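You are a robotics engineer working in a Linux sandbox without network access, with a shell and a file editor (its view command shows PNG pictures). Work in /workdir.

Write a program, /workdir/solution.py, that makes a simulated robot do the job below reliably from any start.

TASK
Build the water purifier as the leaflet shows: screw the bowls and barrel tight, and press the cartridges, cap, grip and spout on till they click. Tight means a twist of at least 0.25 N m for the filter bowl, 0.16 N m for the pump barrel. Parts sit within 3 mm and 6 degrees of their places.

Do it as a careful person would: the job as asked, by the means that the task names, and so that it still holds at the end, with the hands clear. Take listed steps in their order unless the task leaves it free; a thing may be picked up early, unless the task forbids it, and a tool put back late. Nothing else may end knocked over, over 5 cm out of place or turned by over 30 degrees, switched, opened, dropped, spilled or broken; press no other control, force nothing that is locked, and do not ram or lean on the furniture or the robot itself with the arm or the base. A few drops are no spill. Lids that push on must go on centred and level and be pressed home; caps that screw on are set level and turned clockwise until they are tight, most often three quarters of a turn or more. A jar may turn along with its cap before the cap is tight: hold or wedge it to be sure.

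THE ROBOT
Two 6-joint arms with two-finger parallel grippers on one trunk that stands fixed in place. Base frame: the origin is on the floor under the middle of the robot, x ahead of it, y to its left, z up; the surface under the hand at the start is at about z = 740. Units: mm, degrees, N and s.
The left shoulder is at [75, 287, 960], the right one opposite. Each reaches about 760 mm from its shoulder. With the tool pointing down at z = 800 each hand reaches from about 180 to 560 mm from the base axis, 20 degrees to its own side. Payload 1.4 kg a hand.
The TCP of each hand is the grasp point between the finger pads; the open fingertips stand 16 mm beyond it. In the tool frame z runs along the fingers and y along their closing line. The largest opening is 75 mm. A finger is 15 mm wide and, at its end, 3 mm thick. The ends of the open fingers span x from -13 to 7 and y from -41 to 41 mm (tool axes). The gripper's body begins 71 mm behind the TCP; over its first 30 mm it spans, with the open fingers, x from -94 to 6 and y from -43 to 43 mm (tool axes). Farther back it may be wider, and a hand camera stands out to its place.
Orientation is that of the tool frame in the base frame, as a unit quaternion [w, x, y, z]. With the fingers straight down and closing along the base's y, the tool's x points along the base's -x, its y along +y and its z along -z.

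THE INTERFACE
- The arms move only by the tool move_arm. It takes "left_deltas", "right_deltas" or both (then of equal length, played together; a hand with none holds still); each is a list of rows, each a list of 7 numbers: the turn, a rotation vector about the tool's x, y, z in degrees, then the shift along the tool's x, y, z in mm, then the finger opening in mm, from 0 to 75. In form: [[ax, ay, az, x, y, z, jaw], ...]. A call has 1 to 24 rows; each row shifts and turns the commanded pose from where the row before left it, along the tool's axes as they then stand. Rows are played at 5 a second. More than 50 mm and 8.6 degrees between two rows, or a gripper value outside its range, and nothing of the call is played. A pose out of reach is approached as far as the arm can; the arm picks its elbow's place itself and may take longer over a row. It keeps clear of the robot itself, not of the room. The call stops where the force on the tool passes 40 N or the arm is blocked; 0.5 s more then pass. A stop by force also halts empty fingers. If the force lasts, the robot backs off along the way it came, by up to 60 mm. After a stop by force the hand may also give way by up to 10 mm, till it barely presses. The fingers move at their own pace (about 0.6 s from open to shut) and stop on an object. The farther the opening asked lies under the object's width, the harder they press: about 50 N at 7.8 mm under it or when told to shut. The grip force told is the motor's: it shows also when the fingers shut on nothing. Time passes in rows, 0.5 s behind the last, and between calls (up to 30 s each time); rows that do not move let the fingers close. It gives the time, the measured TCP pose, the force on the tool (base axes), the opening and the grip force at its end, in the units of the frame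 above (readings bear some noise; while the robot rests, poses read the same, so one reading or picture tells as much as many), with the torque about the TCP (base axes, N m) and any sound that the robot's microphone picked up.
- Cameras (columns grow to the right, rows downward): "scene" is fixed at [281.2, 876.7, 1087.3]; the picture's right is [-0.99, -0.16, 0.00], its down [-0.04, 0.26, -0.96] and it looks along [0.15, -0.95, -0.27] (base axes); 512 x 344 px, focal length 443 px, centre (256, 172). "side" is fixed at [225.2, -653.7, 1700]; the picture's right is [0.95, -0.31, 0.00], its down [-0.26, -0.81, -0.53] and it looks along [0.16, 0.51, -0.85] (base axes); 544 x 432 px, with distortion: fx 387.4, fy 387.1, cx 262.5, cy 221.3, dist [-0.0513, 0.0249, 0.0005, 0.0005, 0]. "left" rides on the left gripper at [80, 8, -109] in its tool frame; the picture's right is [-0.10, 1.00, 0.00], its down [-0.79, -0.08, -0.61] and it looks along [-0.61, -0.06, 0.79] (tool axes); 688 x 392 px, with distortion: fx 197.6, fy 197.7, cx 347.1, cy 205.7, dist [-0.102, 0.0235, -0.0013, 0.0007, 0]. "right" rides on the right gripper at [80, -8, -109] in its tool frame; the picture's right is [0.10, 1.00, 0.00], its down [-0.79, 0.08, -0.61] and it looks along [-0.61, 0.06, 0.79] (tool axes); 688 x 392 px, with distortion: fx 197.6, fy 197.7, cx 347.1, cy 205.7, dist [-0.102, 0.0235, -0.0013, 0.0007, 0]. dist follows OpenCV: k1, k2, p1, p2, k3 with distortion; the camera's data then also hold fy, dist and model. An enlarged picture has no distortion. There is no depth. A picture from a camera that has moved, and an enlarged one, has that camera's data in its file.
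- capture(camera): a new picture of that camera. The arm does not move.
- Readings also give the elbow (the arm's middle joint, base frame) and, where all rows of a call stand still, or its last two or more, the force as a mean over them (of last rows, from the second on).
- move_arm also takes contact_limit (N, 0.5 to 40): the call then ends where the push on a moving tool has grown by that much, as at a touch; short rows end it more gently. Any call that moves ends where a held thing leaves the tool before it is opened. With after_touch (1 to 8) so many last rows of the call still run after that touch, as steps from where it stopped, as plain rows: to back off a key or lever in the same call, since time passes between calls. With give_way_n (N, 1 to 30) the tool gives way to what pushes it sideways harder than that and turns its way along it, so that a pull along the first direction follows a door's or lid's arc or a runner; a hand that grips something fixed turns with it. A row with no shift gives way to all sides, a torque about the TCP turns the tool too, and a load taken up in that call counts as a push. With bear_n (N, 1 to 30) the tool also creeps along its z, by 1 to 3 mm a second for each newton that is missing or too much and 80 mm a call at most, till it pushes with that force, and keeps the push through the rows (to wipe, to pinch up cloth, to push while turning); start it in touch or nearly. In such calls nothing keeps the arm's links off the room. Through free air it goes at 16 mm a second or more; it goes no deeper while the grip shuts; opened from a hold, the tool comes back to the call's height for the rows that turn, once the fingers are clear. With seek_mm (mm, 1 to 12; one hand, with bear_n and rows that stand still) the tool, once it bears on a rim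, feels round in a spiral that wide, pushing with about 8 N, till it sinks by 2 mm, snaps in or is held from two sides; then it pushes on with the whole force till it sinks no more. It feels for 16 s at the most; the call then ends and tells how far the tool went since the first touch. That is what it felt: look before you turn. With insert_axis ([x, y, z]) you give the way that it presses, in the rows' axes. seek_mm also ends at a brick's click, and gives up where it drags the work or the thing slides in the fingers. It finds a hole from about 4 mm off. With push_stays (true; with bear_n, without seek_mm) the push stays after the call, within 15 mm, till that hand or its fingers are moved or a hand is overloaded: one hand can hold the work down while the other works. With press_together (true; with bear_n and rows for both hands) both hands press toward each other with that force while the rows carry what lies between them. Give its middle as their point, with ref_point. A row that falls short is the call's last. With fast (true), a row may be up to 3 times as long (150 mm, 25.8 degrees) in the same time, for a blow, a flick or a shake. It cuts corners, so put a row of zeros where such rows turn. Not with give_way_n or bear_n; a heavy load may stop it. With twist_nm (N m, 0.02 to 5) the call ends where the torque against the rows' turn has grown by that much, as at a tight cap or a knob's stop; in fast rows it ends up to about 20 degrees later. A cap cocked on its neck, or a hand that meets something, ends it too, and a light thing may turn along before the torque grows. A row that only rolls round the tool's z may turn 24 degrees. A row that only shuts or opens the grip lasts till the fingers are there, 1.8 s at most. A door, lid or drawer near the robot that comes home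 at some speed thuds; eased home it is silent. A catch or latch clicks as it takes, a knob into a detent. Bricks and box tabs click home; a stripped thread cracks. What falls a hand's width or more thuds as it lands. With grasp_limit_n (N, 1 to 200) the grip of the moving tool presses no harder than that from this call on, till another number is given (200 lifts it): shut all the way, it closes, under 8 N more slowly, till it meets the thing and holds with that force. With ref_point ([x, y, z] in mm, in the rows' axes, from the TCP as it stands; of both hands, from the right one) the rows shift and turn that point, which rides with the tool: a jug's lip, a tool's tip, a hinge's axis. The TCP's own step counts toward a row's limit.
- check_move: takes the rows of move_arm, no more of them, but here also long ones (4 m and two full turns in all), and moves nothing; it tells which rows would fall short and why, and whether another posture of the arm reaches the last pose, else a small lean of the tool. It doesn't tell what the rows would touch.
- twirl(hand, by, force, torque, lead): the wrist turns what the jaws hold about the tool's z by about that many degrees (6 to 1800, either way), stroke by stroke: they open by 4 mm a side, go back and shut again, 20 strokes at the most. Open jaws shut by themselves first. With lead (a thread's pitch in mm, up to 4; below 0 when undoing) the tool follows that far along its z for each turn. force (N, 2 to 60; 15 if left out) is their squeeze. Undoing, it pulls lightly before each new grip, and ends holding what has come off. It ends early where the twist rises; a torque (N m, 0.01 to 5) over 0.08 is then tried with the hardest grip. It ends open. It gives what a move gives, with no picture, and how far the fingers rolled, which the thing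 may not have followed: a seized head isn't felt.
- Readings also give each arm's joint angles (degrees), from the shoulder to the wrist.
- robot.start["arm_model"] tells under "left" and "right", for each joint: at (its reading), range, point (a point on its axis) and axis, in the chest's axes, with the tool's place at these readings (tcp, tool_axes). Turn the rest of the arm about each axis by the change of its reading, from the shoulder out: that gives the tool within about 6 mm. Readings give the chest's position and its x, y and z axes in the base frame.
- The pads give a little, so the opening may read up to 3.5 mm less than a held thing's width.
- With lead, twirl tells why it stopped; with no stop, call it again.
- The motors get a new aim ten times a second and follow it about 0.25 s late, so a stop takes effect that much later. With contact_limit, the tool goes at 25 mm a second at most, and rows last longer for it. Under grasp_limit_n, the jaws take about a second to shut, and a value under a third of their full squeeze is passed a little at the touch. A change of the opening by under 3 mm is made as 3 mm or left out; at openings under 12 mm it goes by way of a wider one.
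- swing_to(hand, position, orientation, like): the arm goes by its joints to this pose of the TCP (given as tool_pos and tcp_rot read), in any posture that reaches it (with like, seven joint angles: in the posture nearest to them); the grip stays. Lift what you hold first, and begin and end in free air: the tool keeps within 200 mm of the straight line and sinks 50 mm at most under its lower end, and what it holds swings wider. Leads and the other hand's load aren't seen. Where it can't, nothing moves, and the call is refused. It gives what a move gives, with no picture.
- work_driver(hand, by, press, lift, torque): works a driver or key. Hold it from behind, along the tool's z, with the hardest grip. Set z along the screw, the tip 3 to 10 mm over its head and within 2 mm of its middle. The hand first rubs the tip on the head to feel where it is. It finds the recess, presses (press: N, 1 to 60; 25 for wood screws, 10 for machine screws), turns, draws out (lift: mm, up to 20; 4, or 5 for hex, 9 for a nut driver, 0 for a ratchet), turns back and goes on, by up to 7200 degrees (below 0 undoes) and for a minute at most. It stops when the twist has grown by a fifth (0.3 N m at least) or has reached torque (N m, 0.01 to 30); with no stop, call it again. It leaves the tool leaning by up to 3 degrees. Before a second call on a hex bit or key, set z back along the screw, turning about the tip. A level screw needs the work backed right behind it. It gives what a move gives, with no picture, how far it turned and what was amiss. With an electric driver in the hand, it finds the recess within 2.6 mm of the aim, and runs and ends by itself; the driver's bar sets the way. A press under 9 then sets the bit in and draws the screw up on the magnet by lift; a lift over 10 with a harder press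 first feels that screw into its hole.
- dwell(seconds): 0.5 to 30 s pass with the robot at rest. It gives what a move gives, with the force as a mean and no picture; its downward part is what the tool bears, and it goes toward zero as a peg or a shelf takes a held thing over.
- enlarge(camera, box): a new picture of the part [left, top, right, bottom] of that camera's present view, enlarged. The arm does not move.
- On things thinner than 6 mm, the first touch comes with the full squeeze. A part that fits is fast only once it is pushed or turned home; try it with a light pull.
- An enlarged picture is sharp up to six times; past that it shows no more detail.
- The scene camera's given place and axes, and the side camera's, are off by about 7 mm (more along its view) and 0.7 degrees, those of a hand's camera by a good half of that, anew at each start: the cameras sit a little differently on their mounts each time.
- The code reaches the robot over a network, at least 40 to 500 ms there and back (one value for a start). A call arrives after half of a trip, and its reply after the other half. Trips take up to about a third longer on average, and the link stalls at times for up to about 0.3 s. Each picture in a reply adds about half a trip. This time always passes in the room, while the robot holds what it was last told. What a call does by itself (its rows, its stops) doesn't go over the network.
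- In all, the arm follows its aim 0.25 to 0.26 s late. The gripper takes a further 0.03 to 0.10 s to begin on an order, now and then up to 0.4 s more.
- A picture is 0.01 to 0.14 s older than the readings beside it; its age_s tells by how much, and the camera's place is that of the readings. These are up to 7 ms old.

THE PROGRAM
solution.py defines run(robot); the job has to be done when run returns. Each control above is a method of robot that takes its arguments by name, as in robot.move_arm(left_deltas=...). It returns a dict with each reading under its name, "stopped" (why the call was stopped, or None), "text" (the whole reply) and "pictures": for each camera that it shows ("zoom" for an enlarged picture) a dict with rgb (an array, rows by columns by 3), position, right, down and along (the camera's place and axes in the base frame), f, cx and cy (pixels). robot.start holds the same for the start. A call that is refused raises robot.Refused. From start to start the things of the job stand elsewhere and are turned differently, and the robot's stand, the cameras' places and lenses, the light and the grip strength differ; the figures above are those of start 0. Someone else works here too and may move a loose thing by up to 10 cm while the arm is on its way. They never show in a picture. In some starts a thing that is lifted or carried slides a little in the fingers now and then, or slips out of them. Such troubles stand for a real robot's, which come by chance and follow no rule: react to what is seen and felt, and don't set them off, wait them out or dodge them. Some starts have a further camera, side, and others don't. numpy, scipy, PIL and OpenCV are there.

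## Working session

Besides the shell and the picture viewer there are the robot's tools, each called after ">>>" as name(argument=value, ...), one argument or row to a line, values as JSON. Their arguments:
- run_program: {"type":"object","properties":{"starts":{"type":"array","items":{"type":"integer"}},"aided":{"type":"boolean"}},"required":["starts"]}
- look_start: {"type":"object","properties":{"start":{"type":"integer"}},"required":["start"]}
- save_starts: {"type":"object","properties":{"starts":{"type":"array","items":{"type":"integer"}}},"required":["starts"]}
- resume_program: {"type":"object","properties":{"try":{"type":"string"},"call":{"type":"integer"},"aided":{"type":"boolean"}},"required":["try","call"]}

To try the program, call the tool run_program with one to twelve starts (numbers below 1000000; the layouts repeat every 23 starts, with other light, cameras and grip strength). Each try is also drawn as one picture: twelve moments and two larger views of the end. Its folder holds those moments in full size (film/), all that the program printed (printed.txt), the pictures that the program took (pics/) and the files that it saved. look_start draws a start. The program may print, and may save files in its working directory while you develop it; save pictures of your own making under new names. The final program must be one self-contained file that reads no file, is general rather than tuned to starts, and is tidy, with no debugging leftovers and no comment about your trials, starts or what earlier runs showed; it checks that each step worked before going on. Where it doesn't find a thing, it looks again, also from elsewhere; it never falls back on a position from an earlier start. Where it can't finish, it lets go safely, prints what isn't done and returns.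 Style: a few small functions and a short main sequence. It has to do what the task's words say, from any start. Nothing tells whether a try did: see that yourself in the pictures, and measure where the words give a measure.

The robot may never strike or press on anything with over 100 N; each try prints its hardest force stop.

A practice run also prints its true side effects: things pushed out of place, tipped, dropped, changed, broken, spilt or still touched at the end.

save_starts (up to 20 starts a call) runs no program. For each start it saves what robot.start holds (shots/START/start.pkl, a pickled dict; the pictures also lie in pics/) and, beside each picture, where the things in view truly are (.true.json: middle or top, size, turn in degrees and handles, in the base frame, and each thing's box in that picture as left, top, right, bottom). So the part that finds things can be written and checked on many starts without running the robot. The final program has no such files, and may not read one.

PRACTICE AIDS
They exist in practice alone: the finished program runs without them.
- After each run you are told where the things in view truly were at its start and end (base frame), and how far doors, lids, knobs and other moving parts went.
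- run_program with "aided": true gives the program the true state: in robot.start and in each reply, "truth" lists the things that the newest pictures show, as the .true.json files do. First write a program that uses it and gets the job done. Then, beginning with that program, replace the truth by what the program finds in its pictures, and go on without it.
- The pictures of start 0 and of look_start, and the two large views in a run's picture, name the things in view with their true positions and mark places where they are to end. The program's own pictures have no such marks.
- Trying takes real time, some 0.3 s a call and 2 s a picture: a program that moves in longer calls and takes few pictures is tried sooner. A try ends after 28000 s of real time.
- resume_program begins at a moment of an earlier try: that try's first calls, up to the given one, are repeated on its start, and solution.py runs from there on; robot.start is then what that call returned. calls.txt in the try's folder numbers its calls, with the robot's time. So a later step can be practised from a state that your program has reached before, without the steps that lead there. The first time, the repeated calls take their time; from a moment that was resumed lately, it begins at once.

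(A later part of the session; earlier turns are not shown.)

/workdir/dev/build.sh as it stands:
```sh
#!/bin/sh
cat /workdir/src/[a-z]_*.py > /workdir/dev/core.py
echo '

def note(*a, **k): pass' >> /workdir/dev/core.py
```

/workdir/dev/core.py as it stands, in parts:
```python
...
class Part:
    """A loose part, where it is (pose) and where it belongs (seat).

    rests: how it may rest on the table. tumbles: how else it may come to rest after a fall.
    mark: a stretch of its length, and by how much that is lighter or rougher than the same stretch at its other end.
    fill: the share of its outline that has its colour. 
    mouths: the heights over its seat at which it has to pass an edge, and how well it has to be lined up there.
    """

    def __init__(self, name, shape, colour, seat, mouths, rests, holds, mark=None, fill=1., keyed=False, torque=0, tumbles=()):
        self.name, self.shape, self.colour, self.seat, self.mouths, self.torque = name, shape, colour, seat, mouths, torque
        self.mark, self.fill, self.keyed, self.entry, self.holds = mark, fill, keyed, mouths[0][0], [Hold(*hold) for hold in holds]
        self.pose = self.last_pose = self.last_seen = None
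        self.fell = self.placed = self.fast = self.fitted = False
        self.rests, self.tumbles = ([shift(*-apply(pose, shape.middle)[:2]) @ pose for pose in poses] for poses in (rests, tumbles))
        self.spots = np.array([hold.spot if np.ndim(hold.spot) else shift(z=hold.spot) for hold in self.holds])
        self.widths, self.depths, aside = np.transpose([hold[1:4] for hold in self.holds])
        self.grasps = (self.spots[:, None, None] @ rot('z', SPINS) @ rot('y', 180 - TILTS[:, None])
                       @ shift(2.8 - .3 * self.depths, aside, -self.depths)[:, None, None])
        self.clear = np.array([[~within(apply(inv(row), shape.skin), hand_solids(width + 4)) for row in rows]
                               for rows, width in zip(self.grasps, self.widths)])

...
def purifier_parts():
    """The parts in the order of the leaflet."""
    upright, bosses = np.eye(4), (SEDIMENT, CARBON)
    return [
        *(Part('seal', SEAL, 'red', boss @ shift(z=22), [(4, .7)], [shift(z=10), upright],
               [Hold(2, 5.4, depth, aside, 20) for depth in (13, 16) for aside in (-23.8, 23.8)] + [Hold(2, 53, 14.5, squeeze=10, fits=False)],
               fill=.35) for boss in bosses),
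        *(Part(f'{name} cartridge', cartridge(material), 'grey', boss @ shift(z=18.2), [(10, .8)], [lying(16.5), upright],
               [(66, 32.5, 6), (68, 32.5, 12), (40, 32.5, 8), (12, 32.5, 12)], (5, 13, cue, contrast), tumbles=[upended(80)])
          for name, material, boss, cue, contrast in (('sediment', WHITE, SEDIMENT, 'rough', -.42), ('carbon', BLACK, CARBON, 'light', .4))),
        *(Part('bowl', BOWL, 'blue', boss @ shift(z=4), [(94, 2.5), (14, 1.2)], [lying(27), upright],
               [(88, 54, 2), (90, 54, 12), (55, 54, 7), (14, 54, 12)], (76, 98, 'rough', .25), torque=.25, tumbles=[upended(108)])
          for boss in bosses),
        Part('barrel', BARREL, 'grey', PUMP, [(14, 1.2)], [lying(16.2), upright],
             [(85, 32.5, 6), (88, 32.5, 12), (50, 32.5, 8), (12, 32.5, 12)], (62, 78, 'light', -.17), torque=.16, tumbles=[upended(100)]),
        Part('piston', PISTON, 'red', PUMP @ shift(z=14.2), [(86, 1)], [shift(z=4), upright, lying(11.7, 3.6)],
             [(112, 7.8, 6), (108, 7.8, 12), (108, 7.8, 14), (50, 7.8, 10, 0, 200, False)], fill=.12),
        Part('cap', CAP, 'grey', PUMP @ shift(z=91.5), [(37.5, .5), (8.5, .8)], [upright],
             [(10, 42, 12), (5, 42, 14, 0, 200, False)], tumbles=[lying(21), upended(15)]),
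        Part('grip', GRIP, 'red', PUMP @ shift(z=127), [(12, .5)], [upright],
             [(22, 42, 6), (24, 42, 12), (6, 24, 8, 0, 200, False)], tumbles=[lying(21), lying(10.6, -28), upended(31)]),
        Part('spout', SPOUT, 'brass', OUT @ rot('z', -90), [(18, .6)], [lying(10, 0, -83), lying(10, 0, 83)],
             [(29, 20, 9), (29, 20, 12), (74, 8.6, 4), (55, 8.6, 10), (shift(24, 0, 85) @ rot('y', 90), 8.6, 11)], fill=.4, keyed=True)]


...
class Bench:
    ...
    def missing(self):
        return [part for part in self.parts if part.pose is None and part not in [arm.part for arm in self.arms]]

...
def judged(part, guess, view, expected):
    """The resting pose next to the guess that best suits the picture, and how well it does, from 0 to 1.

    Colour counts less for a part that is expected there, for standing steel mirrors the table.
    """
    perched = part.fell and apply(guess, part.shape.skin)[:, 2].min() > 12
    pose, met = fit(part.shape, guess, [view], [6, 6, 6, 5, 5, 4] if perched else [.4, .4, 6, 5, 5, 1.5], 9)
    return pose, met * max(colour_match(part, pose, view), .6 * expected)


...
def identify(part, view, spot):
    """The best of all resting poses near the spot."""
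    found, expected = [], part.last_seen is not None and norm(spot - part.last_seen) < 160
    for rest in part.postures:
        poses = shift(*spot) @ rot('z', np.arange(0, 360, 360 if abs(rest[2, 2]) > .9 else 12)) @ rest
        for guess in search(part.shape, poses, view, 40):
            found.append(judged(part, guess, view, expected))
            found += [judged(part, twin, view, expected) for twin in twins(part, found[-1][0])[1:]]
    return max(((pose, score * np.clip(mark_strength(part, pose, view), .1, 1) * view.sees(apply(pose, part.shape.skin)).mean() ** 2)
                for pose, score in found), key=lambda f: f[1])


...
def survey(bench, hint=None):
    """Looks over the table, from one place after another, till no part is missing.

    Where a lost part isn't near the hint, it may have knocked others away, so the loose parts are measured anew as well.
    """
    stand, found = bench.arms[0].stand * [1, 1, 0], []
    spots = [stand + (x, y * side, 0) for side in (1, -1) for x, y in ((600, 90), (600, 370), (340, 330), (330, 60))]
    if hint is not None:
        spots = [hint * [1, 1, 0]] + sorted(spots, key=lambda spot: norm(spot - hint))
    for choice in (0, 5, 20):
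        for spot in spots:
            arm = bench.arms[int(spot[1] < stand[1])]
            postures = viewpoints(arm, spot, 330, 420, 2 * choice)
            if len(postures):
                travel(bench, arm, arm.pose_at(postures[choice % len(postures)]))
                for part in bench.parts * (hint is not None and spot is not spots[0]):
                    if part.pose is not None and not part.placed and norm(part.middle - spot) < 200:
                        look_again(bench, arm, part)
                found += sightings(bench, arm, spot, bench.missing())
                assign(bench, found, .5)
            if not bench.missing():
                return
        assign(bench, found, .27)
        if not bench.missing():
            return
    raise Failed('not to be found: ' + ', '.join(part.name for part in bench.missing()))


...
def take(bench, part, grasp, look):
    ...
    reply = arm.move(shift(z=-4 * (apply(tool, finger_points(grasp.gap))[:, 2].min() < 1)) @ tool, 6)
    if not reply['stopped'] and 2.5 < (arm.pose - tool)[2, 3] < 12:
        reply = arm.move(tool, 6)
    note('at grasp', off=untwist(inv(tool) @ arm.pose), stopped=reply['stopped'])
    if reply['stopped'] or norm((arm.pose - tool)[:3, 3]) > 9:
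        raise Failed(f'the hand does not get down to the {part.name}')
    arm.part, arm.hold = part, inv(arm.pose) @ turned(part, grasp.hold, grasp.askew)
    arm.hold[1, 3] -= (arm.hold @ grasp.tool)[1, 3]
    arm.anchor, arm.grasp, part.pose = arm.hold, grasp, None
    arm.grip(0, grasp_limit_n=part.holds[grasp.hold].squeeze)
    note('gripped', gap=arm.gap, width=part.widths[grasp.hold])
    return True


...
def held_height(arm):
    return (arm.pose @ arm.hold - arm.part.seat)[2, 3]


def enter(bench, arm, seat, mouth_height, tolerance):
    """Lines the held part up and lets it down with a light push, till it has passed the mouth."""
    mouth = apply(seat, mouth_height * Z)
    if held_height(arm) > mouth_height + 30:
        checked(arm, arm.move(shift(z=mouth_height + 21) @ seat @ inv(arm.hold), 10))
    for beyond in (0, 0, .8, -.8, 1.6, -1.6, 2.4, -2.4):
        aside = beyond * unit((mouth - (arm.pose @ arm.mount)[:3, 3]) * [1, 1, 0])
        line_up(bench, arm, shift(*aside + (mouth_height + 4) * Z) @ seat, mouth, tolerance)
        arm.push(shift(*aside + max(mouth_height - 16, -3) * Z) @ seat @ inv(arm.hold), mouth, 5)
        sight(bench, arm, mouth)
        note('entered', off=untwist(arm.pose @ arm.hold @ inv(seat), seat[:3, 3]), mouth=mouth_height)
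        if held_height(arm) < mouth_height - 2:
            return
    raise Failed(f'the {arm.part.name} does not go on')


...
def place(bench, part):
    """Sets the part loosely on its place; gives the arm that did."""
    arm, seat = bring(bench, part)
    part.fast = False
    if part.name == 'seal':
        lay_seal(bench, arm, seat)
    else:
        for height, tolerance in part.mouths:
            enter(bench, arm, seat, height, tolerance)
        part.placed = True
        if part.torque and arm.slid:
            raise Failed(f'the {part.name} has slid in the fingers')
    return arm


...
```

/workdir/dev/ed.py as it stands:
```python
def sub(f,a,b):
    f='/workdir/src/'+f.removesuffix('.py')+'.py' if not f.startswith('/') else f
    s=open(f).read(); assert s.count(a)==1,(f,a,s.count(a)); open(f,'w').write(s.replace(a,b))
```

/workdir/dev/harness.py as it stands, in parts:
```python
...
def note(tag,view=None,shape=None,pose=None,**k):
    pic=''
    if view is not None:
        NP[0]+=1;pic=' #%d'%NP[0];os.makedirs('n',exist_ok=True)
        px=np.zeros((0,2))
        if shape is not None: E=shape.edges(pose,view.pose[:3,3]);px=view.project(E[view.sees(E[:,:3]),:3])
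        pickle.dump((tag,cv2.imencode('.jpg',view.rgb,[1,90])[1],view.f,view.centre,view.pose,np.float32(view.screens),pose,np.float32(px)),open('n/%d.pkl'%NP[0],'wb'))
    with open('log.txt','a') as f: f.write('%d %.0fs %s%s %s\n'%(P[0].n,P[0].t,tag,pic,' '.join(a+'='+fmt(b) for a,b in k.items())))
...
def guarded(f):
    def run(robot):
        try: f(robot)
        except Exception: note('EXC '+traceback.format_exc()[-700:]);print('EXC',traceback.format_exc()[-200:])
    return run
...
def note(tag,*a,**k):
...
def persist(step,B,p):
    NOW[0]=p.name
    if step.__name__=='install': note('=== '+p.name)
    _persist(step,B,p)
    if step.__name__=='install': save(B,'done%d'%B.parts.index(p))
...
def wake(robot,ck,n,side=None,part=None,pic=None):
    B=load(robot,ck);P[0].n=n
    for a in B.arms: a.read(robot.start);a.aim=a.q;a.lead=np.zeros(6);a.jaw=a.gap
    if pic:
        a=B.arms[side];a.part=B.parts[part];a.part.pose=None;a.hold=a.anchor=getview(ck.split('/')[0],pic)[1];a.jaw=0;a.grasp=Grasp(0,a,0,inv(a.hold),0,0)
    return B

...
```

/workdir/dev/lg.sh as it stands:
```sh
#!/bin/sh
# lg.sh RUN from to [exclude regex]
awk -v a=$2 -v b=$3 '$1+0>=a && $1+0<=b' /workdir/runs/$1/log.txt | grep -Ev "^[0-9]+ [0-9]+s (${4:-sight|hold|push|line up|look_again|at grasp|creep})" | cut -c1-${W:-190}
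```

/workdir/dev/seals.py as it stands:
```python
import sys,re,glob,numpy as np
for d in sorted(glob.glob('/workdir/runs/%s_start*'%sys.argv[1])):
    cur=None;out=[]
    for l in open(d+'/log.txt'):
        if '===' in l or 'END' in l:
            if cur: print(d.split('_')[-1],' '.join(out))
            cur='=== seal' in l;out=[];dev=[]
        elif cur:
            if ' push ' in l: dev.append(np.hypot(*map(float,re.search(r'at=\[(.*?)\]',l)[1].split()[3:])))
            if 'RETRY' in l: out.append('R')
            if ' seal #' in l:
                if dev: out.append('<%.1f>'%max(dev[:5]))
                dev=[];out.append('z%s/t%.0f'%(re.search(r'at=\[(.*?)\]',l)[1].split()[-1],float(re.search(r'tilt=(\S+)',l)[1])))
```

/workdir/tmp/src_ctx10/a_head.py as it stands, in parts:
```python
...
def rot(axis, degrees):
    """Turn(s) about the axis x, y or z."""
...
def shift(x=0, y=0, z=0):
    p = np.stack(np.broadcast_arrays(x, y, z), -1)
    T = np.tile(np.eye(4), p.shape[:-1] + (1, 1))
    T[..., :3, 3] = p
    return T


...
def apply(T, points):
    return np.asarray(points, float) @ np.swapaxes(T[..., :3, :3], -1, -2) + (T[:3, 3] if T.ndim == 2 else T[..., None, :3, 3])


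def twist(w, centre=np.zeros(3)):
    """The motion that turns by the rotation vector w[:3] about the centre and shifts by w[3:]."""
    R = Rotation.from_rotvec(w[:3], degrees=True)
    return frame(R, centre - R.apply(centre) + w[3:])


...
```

```bash
cd /workdir; cat src/h_plan.py; python3 dev/seals.py 053 | cut -c1-200
```

```text
# ---------------------------------------------------------------- planning the grasps

HOVER, SLACK = 50, 14


def tool_costs(arm, relief, tools, gap, lift=HOVER, slope=.2, least=1):
    """What it costs to come down to each of these poses of the tool; infinite where the arm can't.

    slope: how far the fingers' closing line may be off the level. least: the room to be left, in degrees and mm.
    """
    costs = np.full(tools.shape[:-2], np.inf)
    able = (tools[..., 2, 2] < -.1) & (abs(tools[..., 2, 1]) < slope)
    able[able] = np.minimum(arm.room(tools[able]), arm.room(shift(z=lift) @ tools[able])) > least
    if able.any():
        fingers, rest = clearances(arm, relief, tools[able], min(gap, OPEN))
        cost = 1 + 3 / arm.room(tools[able]).clip(.3) + 8 / (fingers + 3).clip(.5) + 10 / rest.clip(.1) + 4 * tools[able][:, 2, 1] ** 2
        for pose in arm.shunned:
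            apart = tools[able] - pose
            cost += 6 * ((norm(apart[:, :3, 3], axis=1) < 80) & (norm(apart[:, :3, :3], axis=(1, 2)) < .5))
        costs[able] = np.where((fingers > least - 3) & (rest > least + 2), cost, np.inf)
    return costs


def grasp_costs(arm, relief, part, pose, lift=HOVER, slope=.2):
    """The costs of all grasps of the part at that pose."""
    costs = np.full(part.clear.shape, np.inf)
    for hold, clear in enumerate(part.clear):
        costs[hold, clear] = tool_costs(arm, relief, pose @ part.grasps[hold, clear], part.widths[hold] + SLACK, lift, slope) + part.depths[hold] / 8
    return costs


def fitting_costs(part, grasps):
    """A slanting hand, high on the part, sees and reaches best when the part is fitted."""
    tilt = np.degrees(np.arctan2(-grasps[..., 2, 0], -grasps[..., 2, 2]))
    height = (part.spots[:, 2, 3].max() - grasps[..., 2, 3]).clip(0)
    able = (tilt > 8) & ((tilt < 70) & (norm(grasps[..., :2, 3], axis=-1) < 16) if part.keyed else tilt < 56)
    return np.where(able, ((tilt - 32) / 14) ** 2 + height / 20, np.inf)


def any_spin(part, costs):
    """A round part may be turned about its axis as one likes."""
    return costs if part.keyed else costs.min(-1, keepdims=True) + 0 * SPINS


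def resting_places(bench, reliefs, part, count=40):
    """Free places on the table to set the part down on: within easy reach, and not where it would hide the base."""
    places, rests = [], [rest for rest in part.postures if rest[2, 2] > -.9]
    for _ in range(2000):
        spot = bench.arms[0].stand[:2] + bench.rng.uniform([290, -440], [500, 440])
        pose = shift(*spot) @ rot('z', bench.rng.uniform(0, 360)) @ rests[bench.rng.integers(len(rests))]
        points = apply(pose, part.shape.skin)
        if len(places) < count and points[:, 2].min() < 2 and (abs(spot) > [30, 110] + points[:, 2].max()).any():
            if all(relief.clearance(points * [1, 1, 0] + 17 * Z) >= 16 for relief in reliefs):
                places.append(pose)
    return places


class Plan:
    """The cheapest ways to a part's seat, by way of resting places where the grasp has to change.

    relief: what stands on the table now. later: the same once the part's turn has come.
    onward: for each arm and grasp, the cost of the rest of the way. from_there: the same for each of the places.
    """

    def __init__(self, bench, part):
        self.arms, self.rng, self.part, self.relief = bench.arms, bench.rng, part, bench.relief(part)
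        self.later = relief = bench.relief(part, seated=bench.parts[:bench.parts.index(part)])
        self.places = resting_places(bench, [self.relief, relief], part)
        seat = np.min([[grasp_costs(arm, relief, part, part.seat @ rot('z', spin), part.entry + 12) + abs(spin) / 30 for arm in bench.arms]
                       for spin in (range(-105, 106, 15) if part.keyed else [0])], 0) + fitting_costs(part, part.grasps)
        seat[:, [not hold.fits for hold in part.holds]] = np.inf
        seat[:, part.depths > 10] += 4 * (part.torque > 0)
        costs = np.array([[grasp_costs(arm, relief, part, pose, slope=.6 if part.keyed else .2) for arm in bench.arms] for pose in self.places])
        self.onward = any_spin(part, seat + 8 / (np.isfinite(seat).sum(-1, keepdims=True) + 1))
        for _ in range(3):
            self.from_there = (costs + self.onward).min((1, 2, 3, 4))
            self.onward = np.minimum(self.onward, (any_spin(part, costs).T + self.from_there).T.min(0))

    def first_grasp(self, relief):
        """The best way to pick the part up: cost, arm, grasp, opening, and how far askew the fingers shut."""
        part, ways = self.part, []
        kinds = [(0, SLACK), (0, SLACK / 2)] + [(askew, slack) for askew in (12, -12, 22, -22, 35, -35, 50, -50)
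                                                for slack in (SLACK + abs(askew) / 2, OPEN) if abs(part.pose[2, 2]) < .5]
        for (arm, onward), (askew, slack), hold in itertools.product(zip(self.arms, self.onward), kinds, range(len(part.widths))):
            pose, gap = turned(part, hold, askew), min(part.widths[hold] + slack, OPEN)
            able = part.clear[hold] & np.isfinite(onward[hold])
            tools = pose @ part.grasps[hold, able]
            costs = tool_costs(arm, relief, tools, gap, slope=.85) + onward[hold, able]
            if askew:
                near = np.isfinite(costs)
                costs[near] += np.where(within(apply(inv(tools[near]) @ part.pose, part.shape.skin), hand_solids(gap), 2.5), np.inf, 0)
                costs += 0 if relief.clearance(apply(pose, part.shape.skin) + 3 * Z) > 0 else np.inf
            if len(costs):
                extra = part.depths[hold] / 8 + (3 + abs(askew) / 8 if askew else SLACK / slack)
                ways.append(Grasp(costs.min() + extra, arm, hold, part.grasps[hold, able][costs.argmin()], gap, askew))
        return min(ways, key=lambda way: way.cost)

    def next_stop(self, arm, may_fit=True):
        """Where the held part had best go: whether to its seat, and the part's pose there."""
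        part, spins, gap = self.part, np.arange(-180, 180, 5), arm.gap + SLACK
        poses = np.array([part.seat, *self.places])[:, None] @ rot('z', spins)
        tools = poses @ inv(arm.hold)
        costs = np.r_[tool_costs(arm, self.relief, tools[:1], gap, part.entry + 12, .3, -2) + fitting_costs(part, inv(arm.hold)),
                      tool_costs(arm, self.relief, tools[1:], gap, HOVER, .85, -2) + self.from_there[:, None]]
        if part.keyed:
            costs[0] += np.where(abs(spins) > 115, np.inf, abs(spins) / 30)
            costs[1:, spins != 0] = np.inf
        costs[0] += 0 if may_fit and part.holds[arm.grasp.hold].fits else np.inf
        best = np.unravel_index(costs.argmin(), costs.shape)
        if np.isinf(costs[best]):
            raise Stuck(f'the {part.name} is held so that it can go nowhere')
        return best[0] == 0, poses[best]

    def last_resort(self, arm):
        """For a part that is held so that it can't be set to rest: its lowest pose over a free place, to tip over from."""
        turns = Rotation.random(4000, self.rng).as_matrix()
        poses = np.array(self.places)[np.arange(len(turns)) % len(self.places)]
        poses[:, :3, :3] = turns
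        poses[:, 2, 3] -= apply(poses, self.part.shape.skin)[..., 2].min(1)
        costs = tool_costs(arm, self.relief, poses @ inv(arm.hold), arm.gap + SLACK, slope=.85)
        return poses[(costs + apply(poses, [self.part.shape.middle])[:, 0, 2]).argmin()]


Grasp = collections.namedtuple('Grasp', 'cost arm hold tool gap askew')


def turned(part, hold, askew):
    """The part's pose once the fingers, shutting askew, have turned it about the place of their hold."""
    return twist([0, 0, askew, 0, 0, 0], (part.pose @ part.spots[hold])[:3, 3]) @ part.pose


def across_hook(grasps):
    """Whether the pads lie on both sides of the spout's hook, so that they fix its turn."""
    return (abs(grasps[..., 1, 1]) > .99) & (grasps[..., 2, 3] > 65)


def turning_grasp(bench, part, turn):
    """The grasp of a part that stands on its place with which it can be taken through the most of that turn."""
    relief = bench.relief(part)
    costs = np.array([[grasp_costs(arm, relief, part, part.pose @ rot('z', spin), 8 if spin else HOVER) for arm in bench.arms]
                      for spin in np.linspace(0, turn, 2 + int(abs(turn) / 10))])
    costs = costs[0] + np.maximum.accumulate(costs).clip(max=60).mean(0) + fitting_costs(part, part.grasps)
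    costs += np.where(part.keyed & ~across_hook(part.grasps), np.inf, 0)
    arm, hold, *rest = np.unravel_index(costs.argmin(), costs.shape)
    return Grasp(costs.min(), bench.arms[arm], hold, part.grasps[hold][tuple(rest)], min(part.widths[hold] + SLACK, OPEN), 0)


def raking_stroke(bench, part):
    """The arm, and the first and last pose of its tool, for drawing the part closer; None where no arm can."""
    relief, ways = bench.relief(part), []
    for arm, aside, tilt in itertools.product(bench.arms, range(-30, 31, 10), range(30, 66, 5)):
        lane = shift(*part.middle[:2]) @ rot('z', azimuth(part.middle - arm.shoulder) + aside)
        points = apply(inv(lane) @ part.pose, part.shape.skin)
        points = points[abs(points[:, 1]) < 9]
        x, _, z = points[(points @ rot('y', -tilt)[:3, 0]).argmax()]
        for short, roll in itertools.product((0, 8, 16, 28), (-100, -90, -80, -65, 0, 65, 80, 90, 100)):
            tips = lane @ shift(x + 16 - short - np.array([0, 25, 38, 50]), 0, max(z - 14, 5))
            tools = tips @ rot('y', 180 - tilt) @ rot('z', roll) @ shift(-2, 0, -16)
            costs = np.maximum.accumulate(tool_costs(arm, relief, tools, 0, slope=1)) + [np.inf, 8, 4, 0]
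            ways.append((costs.min() + short / 3 + tilt / 20 + abs(aside) / 20, arm, tools[0], tools[costs.argmin()]))
    cost, arm, start, end = min(ways, key=lambda way: way[0])
    note('rake', cost=cost, arm=arm.name, q=arm.joints(start), tip=apply(start, 16 * Z) - part.middle, tilt=angle(-Z, start[:3, 2]), way=norm(start - end))
    return (arm, start, end) if np.isfinite(cost) else None


start28 z17.0/t0 <0.6> z10.5/t13 <1.8> z2.3/t1
start28 z17.2/t0 <1.2> z2.6/t0
start57 z17.3/t1 <0.6> z10.4/t12 <2.7> z2.3/t0
start57 z16.7/t6 <1.0> z2.1/t1
start69 z17.2/t3 <1.5> z9.9/t16 <1.6> z2.8/t1
start69 z15.7/t0 <0.6> z1.9/t0
start70 z16.3/t0 <1.8> z2.2/t0
start70 z15.7/t1 <0.8> z2.4/t0
start72 z15.2/t10 <1.3> z2.1/t1
start72 z16.0/t9 <2.0> z2.5/t0
start75 z15.2/t10 <1.3> z1.8/t0
start75 z15.8/t1 <1.9> z3.0/t0
start77 z15.8/t1 <2.9> z10.0/t14 <1.7> z1.6/t0
start77 z16.2/t6 <1.7> z2.6/t1
start78 z17.2/t0 <1.5> z10.2/t14 <1.7> z1.9/t0
start78 z16.4/t1 <0.6> z2.6/t0
start79 z15.3/t1 <2.7> z2.8/t0
start79 z17.6/t5 <2.3> z2.6/t0
start82 z18.1/t0 <0.8> z2.3/t0
start82 z17.3/t1 <1.8> z1.9/t1
start94 z14.7/t12 <1.4> z2.5/t0
start94 z16.6/t6 <1.5> z2.5/t0
start96 z17.9/t0 <1.2> z14.1/t13 <2.5> z2.9/t3 <2.0> z2.6/t2
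start96 z17.4/t0 <1.6> z1.7/t0
```

```bash
cd /workdir; cp -r src tmp/src_053; cd dev; cat > e7.py <<'E'
import ed
ed.sub('c_parts','''    mouths: the heights over its seat at which it has to pass an edge, and how well it has to be lined up there.
''','''    mouths: the heights over its seat at which it meets an edge and has passed it, and how well it has to be lined up there.
''')
ed.sub('c_parts','''    rests: how it may rest on the table. tumbles: how else it may come to rest after a fall.
''','''    rests: how it may rest on the table. tumbles: how else it may come to rest after a fall. leanings: how it may be propped up.
''')
ed.sub('c_parts','[(4, .7)]','[(4, 2, .7)]')
ed.sub('c_parts','[(10, .8)]','[(10, 8, .8)]')
ed.sub('c_parts','[(94, 2.5), (14, 1.2)]','[(94, 86, 2.5), (14, 12, 1.2)]')
ed.sub('c_parts','PUMP, [(14, 1.2)]','PUMP, [(14, 8.5, 1.2)]')
ed.sub('c_parts','[(86, 1)]','[(86, 79, 1)]')
ed.sub('c_parts','[(37.5, .5), (8.5, .8)]','[(37.5, 32, .5), (8.5, 6.5, .8)]')
ed.sub('c_parts','[(12, .5)]','[(12, 10, .5)]')
ed.sub('c_parts','[(18, .6)]','[(18, 10, .6)]')
ed.sub('c_parts','''        self.spots = np.array(''','''        leanings = [twist([0, slope, 0, 0, 0, 0]) @ self.rests[0] for slope in (15, -15, 40, -40, 68, -68) if mark]
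        self.leanings, self.searches = [shift(z=-apply(pose, shape.skin)[:, 2].min()) @ pose for pose in leanings], 0
        self.spots = np.array(''')
ed.sub('j_fit','def enter(bench, arm, seat, mouth_height, tolerance):','def enter(bench, arm, seat, mouth_height, passed, tolerance):')
ed.sub('j_fit','''    for beyond in (0, 0, .8, -.8, 1.6, -1.6, 2.4, -2.4):''','''    for attempt, beyond in enumerate((0, 0, .8, -.8, 1.6, -1.6, 2.4, -2.4)):''')
ed.sub('j_fit','''@ seat @ inv(arm.hold), mouth, 5)''','''@ seat @ inv(arm.hold), mouth, 9 if arm.part.torque else 5 + min(attempt, 3))''')
ed.sub('j_fit','if held_height(arm) < mouth_height - 2:','if held_height(arm) < passed + attempt / 5:')
ed.sub('k_main','''        for height, tolerance in part.mouths:
            enter(bench, arm, seat, height, tolerance)''','''        for mouth in part.mouths:
            enter(bench, arm, seat, *mouth)''')
ed.sub('g_find','''    perched = part.fell and apply(guess, part.shape.skin)[:, 2].min() > 12
''','''    perched = part.fell and (apply(guess, part.shape.skin)[:, 2].min() > 12 or .1 < abs(guess[2, 2]) < .99)
''')
ed.sub('g_find','''    """The best of all resting poses near the spot."""''','''    """The best of all resting poses near the spot; a fallen part that is hard to find may also lean on something."""''')
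ed.sub('g_find','''    for rest in part.postures:
        poses = shift(*spot) @ rot('z', np.arange(0, 360, 360 if abs(rest[2, 2]) > .9 else 12)) @ rest''','''    for rest in part.postures + part.leanings * (part.fell and part.searches > 1):
        poses = shift(*spot) @ rot('z', np.arange(0, 360, 360 if abs(rest[2, 2]) > .99 else 12)) @ rest''')
ed.sub('g_find','''    for choice in (0, 5, 20):
''','''    for choice in (0, 5, 20):
        for part in bench.missing():
            part.searches += 1
''')
ed.sub('i_hands','''    arm.anchor, arm.grasp, part.pose = arm.hold, grasp, None
''','''    arm.anchor, arm.grasp, part.pose, part.searches = arm.hold, grasp, None, 0
''')
E
python3 e7.py; cd ..; grep -n "def twist" -A6 src/a_head.py; grep -n "fell" src/*.py | cut -c1-170; sh dev/build.sh; W=150 sh dev/lg.sh 053_start57 700 1000 'sight|hold|push'
```

```text
62:def twist(w, centre=np.zeros(3)):
63-    """The motion that turns by the rotation vector w[:3] about the centre and shifts by w[3:]."""
64-    R = Rotation.from_rotvec(w[:3], degrees=True)
65-    return frame(R, centre - R.apply(centre) + w[3:])
66-
67-
68-def untwist(T, centre=np.zeros(3)):
src/c_parts.py:37:        self.fell = self.placed = self.fast = self.fitted = False
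src/c_parts.py:54:        return self.rests + self.tumbles * self.fell
src/g_find.py:66:    perched = part.fell and (apply(guess, part.shape.skin)[:, 2].min() > 12 or .1 < abs(guess[2, 2]) < .99)
src/g_find.py:81:    for rest in part.postures + part.leanings * (part.fell and part.searches > 1):
src/g_find.py:102:    spots += [(ledge, [part]) for part in wanted if part.fell for ledge in bench.ledges if norm(ledge - centre) < 200]
src/j_fit.py:77:        if height > (21.5 if part.fell else 19.7):
src/k_main.py:66:            part.pose, part.fell, arm.part = arm.pose @ arm.hold, True, None
src/k_main.py:78:                part.fell = True
702 1486s placed #135 met=0.16 off=[0.1 0.2 48.5 -0.3 0.2 6.4]
727 1525s look_again #136 score=0.76 mark=1 off=[-0.0 0.1 -0.1 -0.4 0.6 0.5]
728 1525s look_again #137 score=0.85 mark=1 off=[0.0 0.1 0.0 0.3 -0.4 -1.4]
739 1545s look_again #138 score=0.63 mark=1 off=[0.1 0.2 -0.0 2.9 1.0 0.2]
740 1545s look_again #139 score=0.78 mark=1 off=[0.2 -0.1 -0.1 2.9 3.5 0.0]
741 1545s look_again #140 score=0.46 mark=1.00 off=[0.1 0.0 1.0 2.7 2.4 -0.3]
751 1564s look_again #141 score=0.85 mark=1 off=[-0.1 0.1 0.1 -3.2 -4.8 -0.3]
752 1564s look_again #142 score=0.49 mark=1.00 off=[-0.1 -0.0 -1.1 -2.5 -2.4 0.1]
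759 1578s look_again #143 score=0.68 mark=1 off=[-0.1 0.1 0.1 -3.7 -0.5 -1.2]
779 1605s grasp part=barrel cost=13.95 arm=left hold=0 askew=0 gap=46.50 tilt=-40.00
781 1618s look_again #144 score=0.15 mark=0.28 off=[1.3 0.1 -6.8 -10.9 -15.8 -1.9]
809 1667s look_again #145 score=0.77 mark=1 off=[0.1 0.0 0.0 -0.5 0.6 0.5]
810 1667s look_again #146 score=0.85 mark=1 off=[0.0 0.1 0.0 0.2 1.6 -0.3]
821 1688s look_again #147 score=0.64 mark=1 off=[0.0 0.1 -0.1 3.7 0.4 0.7]
822 1688s look_again #148 score=0.75 mark=1 off=[0.1 -0.1 -0.1 2.9 2.8 0.2]
823 1688s look_again #149 score=0.47 mark=1.00 off=[0.1 -0.0 1.7 2.0 1.9 0.3]
833 1707s look_again #150 score=0.86 mark=1 off=[-0.1 0.1 0.1 -3.0 -4.3 -0.0]
834 1707s look_again #151 score=0.49 mark=1.00 off=[-0.1 -0.0 -1.7 -2.0 -2.0 0.1]
847 1730s look_again #152 score=0.71 mark=1 off=[0.0 0.0 -0.0 -2.7 -1.2 0.3]
861 1750s grasp part=barrel cost=21.08 arm=left hold=3 askew=0 gap=46.50 tilt=115.00
863 1761s look_again #153 score=0.11 mark=0.68 off=[1.3 0.3 -14.0 1.5 -17.2 -2.1]
890 1808s look_again #154 score=0.80 mark=1 off=[-0.0 0.1 -0.1 -0.4 -0.0 0.5]
891 1808s look_again #155 score=0.85 mark=1 off=[-0.0 0.0 0.0 0.1 1.2 0.2]
902 1828s look_again #156 score=0.63 mark=1 off=[0.0 0.1 -0.0 2.6 0.8 0.0]
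903 1828s look_again #157 score=0.80 mark=1 off=[0.1 -0.1 -0.2 2.6 3.0 0.3]
904 1828s look_again #158 score=0.45 mark=1.00 off=[0.1 0.0 1.7 2.0 1.9 0.0]
914 1846s look_again #159 score=0.86 mark=1 off=[-0.1 0.1 0.2 -2.9 -4.6 -0.5]
915 1846s look_again #160 score=0.50 mark=1.00 off=[-0.1 -0.0 -1.5 -2.4 -2.1 0.2]
928 1870s look_again #161 score=0.69 mark=1 off=[0.0 0.0 -0.0 -2.1 -0.7 -0.0]
971 1941s look_again #162 score=0.81 mark=1 off=[0.4 -0.0 0.0 0.8 1.4 0.4]
972 1941s look_again #163 score=0.84 mark=1 off=[-0.0 0.0 0.0 1.2 3.2 0.4]
983 1962s look_again #164 score=0.64 mark=1 off=[0.0 0.0 -0.1 2.5 1.4 -0.1]
984 1962s look_again #165 score=0.51 mark=1 off=[0.1 -0.0 -0.1 2.3 0.9 0.1]
985 1962s look_again #166 score=0.55 mark=1.00 off=[0.1 0.0 0.3 3.3 2.6 0.1]
995 1981s look_again #167 score=0.84 mark=1 off=[-0.1 0.2 0.3 -4.9 -5.2 -1.0]
996 1981s look_again #168 score=0.51 mark=1.00 off=[-0.0 -0.0 -0.3 -4.3 -3.6 -0.1]
```

```bash
cd /workdir; cat > solution.py <<'E'
import sys; sys.path.insert(0,'/workdir/dev')
from harness import *
def f(robot):
    s=os.getcwd().rsplit('start',1)[1].split('_')[0]
    n,side,pic={'57':(693,1,130),'94':(757,0,146)}[s]
    B=wake(robot,f'053_start{s}/done5',n,side,6,pic);p=B.parts[6];p.placed=True
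    core.persist(core.install,B,p);note('END')
run=guarded(f)
E
```

```text
(no output)
```

>>> resume_program(
  try="053_start94",
  call=757,
)

```text
start 94: the program ran to its end; ended at 1874 s after 255 calls; force stops 0; side effects: none; picture: runs/054_start94/film.png
truly, at the start (base frame, mm): bowl seal middle [500.0, -288.0, 752.0], turned -90.0 degrees; bowl seal middle [500.0, -372.0, 752.0], turned -90.0 degrees; pump piston middle [610.0, 210.0, 806.0], turned -90.0 degrees; sediment cartridge middle [611.0, -280.0, 756.0], turned -104.0 degrees; carbon cartridge middle [423.0, -98.0, 756.0], turned -29.0 degrees; filter bowl middle [640.0, -72.0, 767.0], turned -82.0 degrees; filter bowl middle [425.0, -472.0, 767.0], turned -46.0 degrees; pump barrel middle [451.0, 238.0, 756.0], turned 45.0 degrees; barrel cap middle [389.0, 0.0, 747.0], turned -22.0 degrees; pump grip middle [722.0, 67.0, 755.0], turned 97.0 degrees; purifier spout middle [592.0, 306.0, 747.0], turned -20.0 degrees
truly, at the end (base frame, mm): bowl seal middle [560.0, -90.0, 768.0], turned -74.0 degrees; bowl seal middle [560.0, -5.0, 768.0], turned -48.0 degrees; pump piston middle [610.0, 210.0, 806.0], turned -90.0 degrees; sediment cartridge middle [560.0, -5.0, 824.0], turned 160.0 degrees; carbon cartridge middle [559.0, -91.0, 824.0], turned -151.0 degrees; filter bowl middle [560.0, -5.0, 824.0], turned -142.0 degrees; filter bowl middle [560.0, -90.0, 824.0], turned -141.0 degrees; pump barrel middle [560.0, 75.0, 816.0], turned -47.0 degrees; barrel cap middle [389.0, 0.0, 747.0], turned -22.0 degrees; pump grip middle [478.0, 374.0, 755.0], turned 63.0 degrees; purifier spout middle [592.0, 306.0, 747.0], turned -20.0 degrees; leaflet middle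 [922.0, -128.0, 873.0], turned -93.0 degrees
```

>>> resume_program(
  try="053_start57",
  call=693,
)

```text
start 57: the program ran to its end; ended at 3586 s after 675 calls; force stops 0; side effects: none; picture: runs/055_start57/film.png
truly, at the start (base frame, mm): bowl seal middle [450.0, -388.0, 752.0], turned -90.0 degrees; bowl seal middle [450.0, -472.0, 752.0], turned -90.0 degrees; pump piston middle [560.0, 110.0, 806.0], turned -90.0 degrees; sediment cartridge middle [720.0, -470.0, 756.0], turned 126.0 degrees; carbon cartridge middle [264.0, -315.0, 756.0], turned -80.0 degrees; filter bowl middle [613.0, -216.0, 767.0], turned -108.0 degrees; filter bowl middle [586.0, -370.0, 767.0], turned -138.0 degrees; pump barrel middle [630.0, -61.0, 756.0], turned 164.0 degrees; barrel cap middle [383.0, -176.0, 747.0], turned 50.0 degrees; pump grip middle [467.0, 89.0, 755.0], turned -166.0 degrees; purifier spout middle [362.0, 43.0, 747.0], turned 177.0 degrees
truly, at the end (base frame, mm): bowl seal middle [510.0, -105.0, 768.0], turned -82.0 degrees; bowl seal middle [510.0, -190.0, 768.0], turned -56.0 degrees; pump piston middle [560.0, 110.0, 806.0], turned -90.0 degrees; sediment cartridge middle [510.0, -105.0, 824.0], turned 73.0 degrees; carbon cartridge middle [510.0, -190.0, 824.0], turned 154.0 degrees; filter bowl middle [510.0, -105.0, 824.0], turned -110.0 degrees; filter bowl middle [510.0, -190.0, 824.0], turned -123.0 degrees; pump barrel middle [510.0, -25.0, 816.0], turned 178.0 degrees; barrel cap middle [383.0, -176.0, 747.0], turned 50.0 degrees; pump grip middle [467.0, 89.0, 755.0], turned -166.0 degrees; purifier spout middle [362.0, 43.0, 747.0], turned 177.0 degrees; leaflet middle [877.0, -80.0, 873.0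], turned -88.0 degrees
```

```bash
cd /workdir; for r in 054_start94 055_start57; do W=130 sh dev/lg.sh $r 0 3000 'sight|hold|push|line up|creep|!|stroke|look_again.*mark=1(.00)? '; echo; done
```

```text
757 0s === barrel 
762 1402s placed #2 met=0.12 off=[-0.1 -0.2 48.0 0.1 -0.2 8.2]
765 1411s placed #4 met=0.11 off=[-0.1 -0.1 48.0 0.1 -0.1 2.0]
843 1518s grasp part=barrel cost=13.93 arm=left hold=0 askew=0 gap=46.50 tilt=-65.00
846 1529s look_again #12 score=0.18 mark=1.31 off=[0.0 0.0 -14.2 4.9 -13.7 0.4]
855 1532s grasp part=barrel cost=13.73 arm=left hold=0 askew=0 gap=46.50 tilt=-65.00
857 1568s look_again #13 score=0.47 mark=1.10 off=[-1.6 1.2 -0.8 -0.1 -2.2 -1.1]
860 1571s look_again #14 score=0.31 mark=1.23 off=[-0.5 -1.7 0.6 10.0 -1.9 -1.3]
861 1574s at grasp off=[-0.3 0.3 -0.3 2.9 2.2 -0.9] stopped=None
862 1575s gripped gap=30.60 width=32.50
872 1592s set down off=[0.6 -1.1 -0.9 3.5 1.4 3.0]
874 1595s grasp part=barrel cost=7.39 arm=left hold=0 askew=0 gap=46.50 tilt=35.00
877 1604s look_again #17 score=0.46 mark=0.97 off=[0.3 0.3 0.0 0.8 4.0 -0.5]
880 1607s look_again #18 score=0.43 mark=0.97 off=[0.0 0.0 0.0 -0.1 -0.0 0.6]
881 1609s at grasp off=[-0.1 -0.1 -0.3 1.4 0.4 0.4] stopped=None
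882 1610s gripped gap=31.00 width=32.50
902 1636s entered off=[-0.1 0.3 0.2 0.3 0.3 6.3] mouth=14
1012 1873s placed #27 met=0.68 off=[-0.4 -0.0 38.2 -0.5 0.4 1.3]
1012 1873s checkpoint done6 
1012 1873s END 

693 0s === barrel 
699 1482s placed #2 met=0.17 off=[0.1 0.1 48.4 -0.2 -0.1 5.3]
702 1493s placed #4 met=0.15 off=[-0.0 -0.0 48.4 -0.0 0.5 -1.4]
777 1610s grasp part=barrel cost=13.57 arm=left hold=0 askew=0 gap=46.50 tilt=-35.00
779 1622s look_again #13 score=0.17 mark=0.57 off=[-0.7 -0.0 -7.6 -9.1 1.7 1.4]
859 1905s grasp part=barrel cost=20.19 arm=left hold=2 askew=0 gap=46.50 tilt=-115.00
862 1924s look_again #22 score=0.10 mark=-1.13 off=[4.0 1.6 10.4 -0.7 -20.8 -0.8]
939 2185s grasp part=barrel cost=20.71 arm=left hold=2 askew=0 gap=46.50 tilt=-115.00
943 2218s look_again #31 score=0.11 mark=0.16 off=[-0.6 -0.9 5.9 1.5 -19.9 4.7]
1018 2471s grasp part=barrel cost=21.27 arm=left hold=3 askew=0 gap=46.50 tilt=135.00
1021 2501s look_again #40 score=0.15 mark=0.10 off=[-0.7 1.0 -0.1 -16.3 -9.8 0.4]
1076 2680s grasp part=barrel cost=21.37 arm=left hold=2 askew=0 gap=46.50 tilt=-115.00
1080 2726s look_again #48 score=0.16 mark=0.91 off=[-1.0 -1.5 -1.6 -15.6 -17.2 -0.1]
1159 3003s grasp part=barrel cost=20.67 arm=left hold=2 askew=0 gap=46.50 tilt=-95.00
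1163 3036s look_again #57 score=0.15 mark=1.62 off=[-0.7 3.3 17.0 0.5 -18.7 1.8]
1235 3278s grasp part=barrel cost=7.20 arm=right hold=0 askew=0 gap=46.50 tilt=35.00
1237 3304s look_again #66 score=0.45 mark=0.21 off=[0.2 0.3 0.1 2.2 -2.5 2.8]
1240 3308s look_again #67 score=0.34 mark=0.38 off=[-0.1 3.5 -0.2 3.5 -1.7 -2.0]
1241 3310s at grasp off=[0.3 -0.1 -0.7 3.2 -1.2 0.0] stopped=None
1242 3312s gripped gap=31.30 width=32.50
1260 3338s entered off=[0.0 0.1 -0.4 -0.3 0.3 6.7] mouth=14
1368 3585s placed #76 met=0.78 off=[-0.0 0.3 -96.3 -0.0 0.1 2.4]
1368 3585s checkpoint done6 
1368 3585s END 
```

```bash
cd /workdir; grep -l -i "crack" runs/05[2-5]*/log.txt; cat runs/053*/log.txt | grep -o "heard:[^']*" | sed 's/[0-9.]\+/N/g' | sort | uniq -c | sort -rn | head; cat src/a_head.py; sed -n 1,60p src/d_arm.py; cat src/e_calib.py
```

```text
     54 heard: snap
      1 heard: thud
"""Builds the water purifier with two soft arms and their hand cameras.

All poses are 4x4 matrices in mm, in the frame of the purifier's base: the origin lies on the table under
its middle, y points to its pump end and z up. A part's own z runs from its lower end to its upper end.
"""
import collections
import contextlib
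import copy
import itertools

import cv2
import numpy as np
from numpy.linalg import inv, norm
from scipy.optimize import least_squares
from scipy.spatial.transform import Rotation


class Failed(Exception):
    """A step did not work."""


class Stuck(Failed):
    """A held part can be taken neither to its seat nor to rest."""


# ---------------------------------------------------------------- geometry

X, Y, Z = np.eye(3)


def unit(v):
    return v / (norm(v, axis=-1, keepdims=True) + 1e-12)


def rot(axis, degrees):
    """Turn(s) about the axis x, y or z."""
    a = np.radians(degrees)
    T = np.tile(np.eye(4), np.shape(a) + (1, 1))
    i, j = {'x': (1, 2), 'y': (2, 0), 'z': (0, 1)}[axis]
    T[..., i, i] = T[..., j, j] = np.cos(a)
    T[..., j, i], T[..., i, j] = np.sin(a), -np.sin(a)
    return T


def shift(x=0, y=0, z=0):
    p = np.stack(np.broadcast_arrays(x, y, z), -1)
    T = np.tile(np.eye(4), p.shape[:-1] + (1, 1))
    T[..., :3, 3] = p
    return T


def frame(rotation, position):
    T = shift(*position)
    T[:3, :3] = rotation.as_matrix()
    return T


def apply(T, points):
    return np.asarray(points, float) @ np.swapaxes(T[..., :3, :3], -1, -2) + (T[:3, 3] if T.ndim == 2 else T[..., None, :3, 3])


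def twist(w, centre=np.zeros(3)):
    """The motion that turns by the rotation vector w[:3] about the centre and shifts by w[3:]."""
    R = Rotation.from_rotvec(w[:3], degrees=True)
    return frame(R, centre - R.apply(centre) + w[3:])


def untwist(T, centre=np.zeros(3)):
    return np.r_[Rotation.from_matrix(T[:3, :3]).as_rotvec(degrees=True), apply(T, centre) - centre]


def angle(a, b):
    return np.degrees(np.arccos(np.clip((unit(a) * unit(b)).sum(-1), -1, 1)))


def azimuth(v):
    return np.degrees(np.arctan2(v[..., 1], v[..., 0]))


def wrap(degrees):
    return (degrees + 180) % 360 - 180


# ---------------------------------------------------------------- arms

LOW, HIGH = np.array([-100, -80, 32, -84, -84, -114]), np.array([100, 112, 165, 84, 84, 114])
FOREARM, CRANK = np.hypot(60, 245), np.degrees(np.arctan2(60, 245))
SHOULDER = np.eye(6)[1]
FRICTION = np.array([.28, .6, .22, .22, .42, .35])
STIFFNESS = np.array([80, 80, 80, 10, 10, 10])
FLEX = .05
TABLE = 740
OPEN = 75


def links(side, q):
    """The poses of elbow, wrist and tool in the robot's frame for the joint angles q."""
    q = np.moveaxis(q, -1, 0)
    elbow = shift(60, 300 * side, 960) @ rot('z', q[0]) @ shift(20) @ rot('y', q[1]) @ shift(z=264) @ rot('y', q[2])
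    wrist = elbow @ shift(-60, 0, 245) @ rot('y', q[3]) @ shift(z=74)
    return elbow, wrist, wrist @ rot('x', q[4]) @ rot('z', q[5]) @ shift(44, 0, 166.3)


def forward(side, q):
    return links(side, q)[2]


def inverse(side, T):
    """The joint angles for the tool's pose in the robot's frame; NaN where it is out of reach."""
    wrist = (T @ [-44, 0, -166.3, 1])[..., :3] - [60, 300 * side, 960]
    M = rot('z', -azimuth(wrist)) @ T
    pitch = np.radians((np.degrees(np.arctan2(M[..., 0, 2], M[..., 2, 2])) + 40) % 360 - 40)
    r, z = np.hypot(wrist[..., 0], wrist[..., 1]) - 20 - 74 * np.sin(pitch), wrist[..., 2] - 74 * np.cos(pitch)
    with np.errstate(invalid='ignore'):
        bend = np.arccos((r * r + z * z - 264 ** 2 - FOREARM ** 2) / (2 * 264 * FOREARM))
    lift = np.arctan2(r, z) - np.arctan2(FOREARM * np.sin(bend), 264 + FOREARM * np.cos(bend))
    q = [np.radians(azimuth(wrist)), lift, bend, pitch - lift - bend,
         np.arcsin(np.clip(-M[..., 1, 2], -1, 1)), np.arctan2(M[..., 1, 0], M[..., 1, 1])]
    return np.degrees(np.stack(q, -1)) + [0, 0, CRANK, -CRANK, 0, 0]


def camera_pose(picture):
    return frame(Rotation.from_matrix(np.transpose([picture[k] for k in ('right', 'down', 'along')])), picture['position'])


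def straight(a, b):
    """Poses along the straight way from a to b."""
    w = untwist(b @ inv(a), a[:3, 3])
    n = int(max(norm(w[:3]) / 4, norm(w[3:]) / 8)) + 1
    return np.array([twist(w * k / n, a[:3, 3]) @ a for k in range(1, n + 1)])


class Arm:
    """One arm: turns its readings into true poses and drives it against the friction of its joints.

    fix: the correction of its pose by the last close look. shunned: poses at which a step has failed.
    hold: the held part's pose in the tool frame. anchor: the same as it was gripped or has last slid to.
    """

    def __init__(self, robot, name):
        self.robot, self.name, self.side = robot, name, 1 if name == 'left' else -1
        self.offset, self.sag, self.stand = np.zeros(6), np.zeros(3), np.array([-530., 0, -TABLE])
        self.fix, self.jaw, self.shunned = np.eye(4), OPEN, []
# ---------------------------------------------------------------- calibration

def viewpoints(arm, target, near, far, roll=0):
    """Postures, high over the table, from which the hand's camera sees the target; the steepest looks come first."""
    rng = np.random.default_rng(0)
    way, roll = unit(rng.normal([.5, 0, -1], .6, (2000, 3))), rng.uniform(-roll, roll, 2000)
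    eyes = target - way * rng.uniform(near, far, (2000, 1))
    radial = azimuth(eyes - arm.shoulder)
    upright = wrap(azimuth(way) - radial) * -way[:, 2]
    poses = (shift(*eyes.T) @ rot('z', azimuth(way)) @ rot('y', angle(way, Z)) @ rot('z', roll + upright)
             @ rot('y', 15) @ shift(-80, 0, 109))[np.argsort(way[:, 2])]
    return arm.joints(poses[(arm.room(poses) > 4) & (poses[:, 2, 3] > 215) & (poses[:, 0, 3] - arm.stand[0] > 270)])


def parking(arm):
    return np.array([30 * arm.side, 0, 85, 80, 0, 0])


def swing(arm, q):
    """Goes by the joints to q."""
    arm.fix = np.eye(4)
    reply = arm.follow(np.linspace(arm.q, q, 30)[1:], 36)
    if reply['stopped']:
        raise Failed(f'the {arm.name} arm was stopped: {reply["stopped"]}')


def find_base(view, span):
    """Where the base seems to be for a camera whose pose is known only roughly, and the share of its edges met."""
    guesses = [shift(z=z) @ rot('x', tilt) @ rot('z', yaw) for z in (-22, 0, 22) for tilt in (-4, 0, 4) for yaw in (-7, -3.5, 0, 3.5, 7)]
    found = [search(BASE, [rot('y', lean) @ guess for lean in (-4, 0, 4)], view, 20, 1)[0] for guess in search(BASE, guesses, view, span, 4)]
    return max((fit(BASE, pose, [view], [4, 4, 4, 30, 30, 20], 8) for pose in found), key=lambda f: f[1])


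def measure_mount(arm):
    """Learns where the camera sits on the hand from a picture of the fingertips."""
    view = arm.look(apply(arm.pose, [(0, y, z) for y in (-55, 55) for z in (-25, 30)]))
    view.pose, view.screens = np.eye(4), view.screens[:0]
    guesses = search(Fingertips(), shift(z=np.arange(-12, 13, 4)) @ inv(arm.told_mount), view, 14)
    hand, met = max((fit(Fingertips(), guess, [view], [.3, .3, .3, 5, 5, 5], 8) for guess in guesses), key=lambda f: f[1])
    if met > .55:
        arm.mount = inv(hand)
    return met > .55


def tune(arm, sights, mount):
    """Fits the arm's joint errors, stand and camera mount to sights of the base: (readings, true camera pose)."""
    stand = np.r_[arm.stand[:2], -TABLE]
    q, cameras = (np.array(column) for column in zip(*sights))

    def misfit(x):
        arm.offset, arm.stand, arm.mount, arm.sag = x[:6], stand + x[6:9], twist(x[9:15], 10 * Z) @ mount, x[15:]
        errors = [untwist(e) / [.2, .3, .15, .6, .6, .6] for e in arm.pose_at(q) @ arm.mount @ inv(cameras)]
        return np.r_[np.ravel(errors), x / np.repeat([2.5, 60, 1, .3, .4, .15, .4], [6, 2, 1, 3, 3, 2, 1])]

    start = least_squares(misfit, np.zeros(18)).x
    misfit(least_squares(misfit, start, loss='soft_l1').x)


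def varied(arm, q, count):
    """A short tour through so many of the postures, as unlike each other as can be."""
    chosen = [arm.q]
    for _ in range(count):
        chosen.append(q[np.min([norm(q - c, axis=1) for c in chosen], 0).argmax()])
    tour = [chosen.pop(0)]
    while chosen:
        tour.append(chosen.pop(int(np.argmin([abs(c - tour[-1]).max() for c in chosen]))))
    return tour[1:]


def calibrate(arm):
    """Finds the base, then learns the arm's errors from pictures of it."""
    first = arm.stand
    for aside, distance in ((0, 500), (150, 480), (-150, 480), (0, 400)):
        arm.stand = first + [0, aside, 0]
        swing(arm, viewpoints(arm, np.zeros(3), distance - 20, distance + 20)[0])
        if measure_mount(arm):
            view = arm.look()
            base, met = find_base(view, 200)
            if met > .6:
                break
    else:
        raise Failed('the base is not to be seen')
    arm.stand = arm.stand - base[:3, 3] * [1, 1, 0]
    mount, shots, sights = arm.mount, [(arm.q, view)], [(arm.q, inv(base) @ view.pose)]
    tune(arm, sights, mount)
    for q in varied(arm, viewpoints(arm, 26 * Z, 290, 420, 90), 8):
        swing(arm, q)
        view = arm.look(BASE.skin * 1.15)
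        base, met = find_base(view, 45) if len(sights) < 5 else fit(BASE, np.eye(4), [view], [1, 1, 1, 5, 5, 5], 12)
        shots.append((arm.q, view))
        if met > .6:
            sights.append((arm.q, inv(base) @ view.pose))
            tune(arm, sights, mount)
    for _ in range(2):
        sights = []
        for q, view in shots:
            view.pose = arm.pose_at(q) @ arm.mount
            base, met = fit(BASE, np.eye(4), [view], [.5, .5, .5, 3, 3, 3], 5)
            if met > .55:
                sights.append((q, inv(base) @ view.pose))
        if len(sights) < 6:
            raise Failed(f'the {arm.name} arm could not be calibrated')
        tune(arm, sights, mount)
    swing(arm, parking(arm))
```

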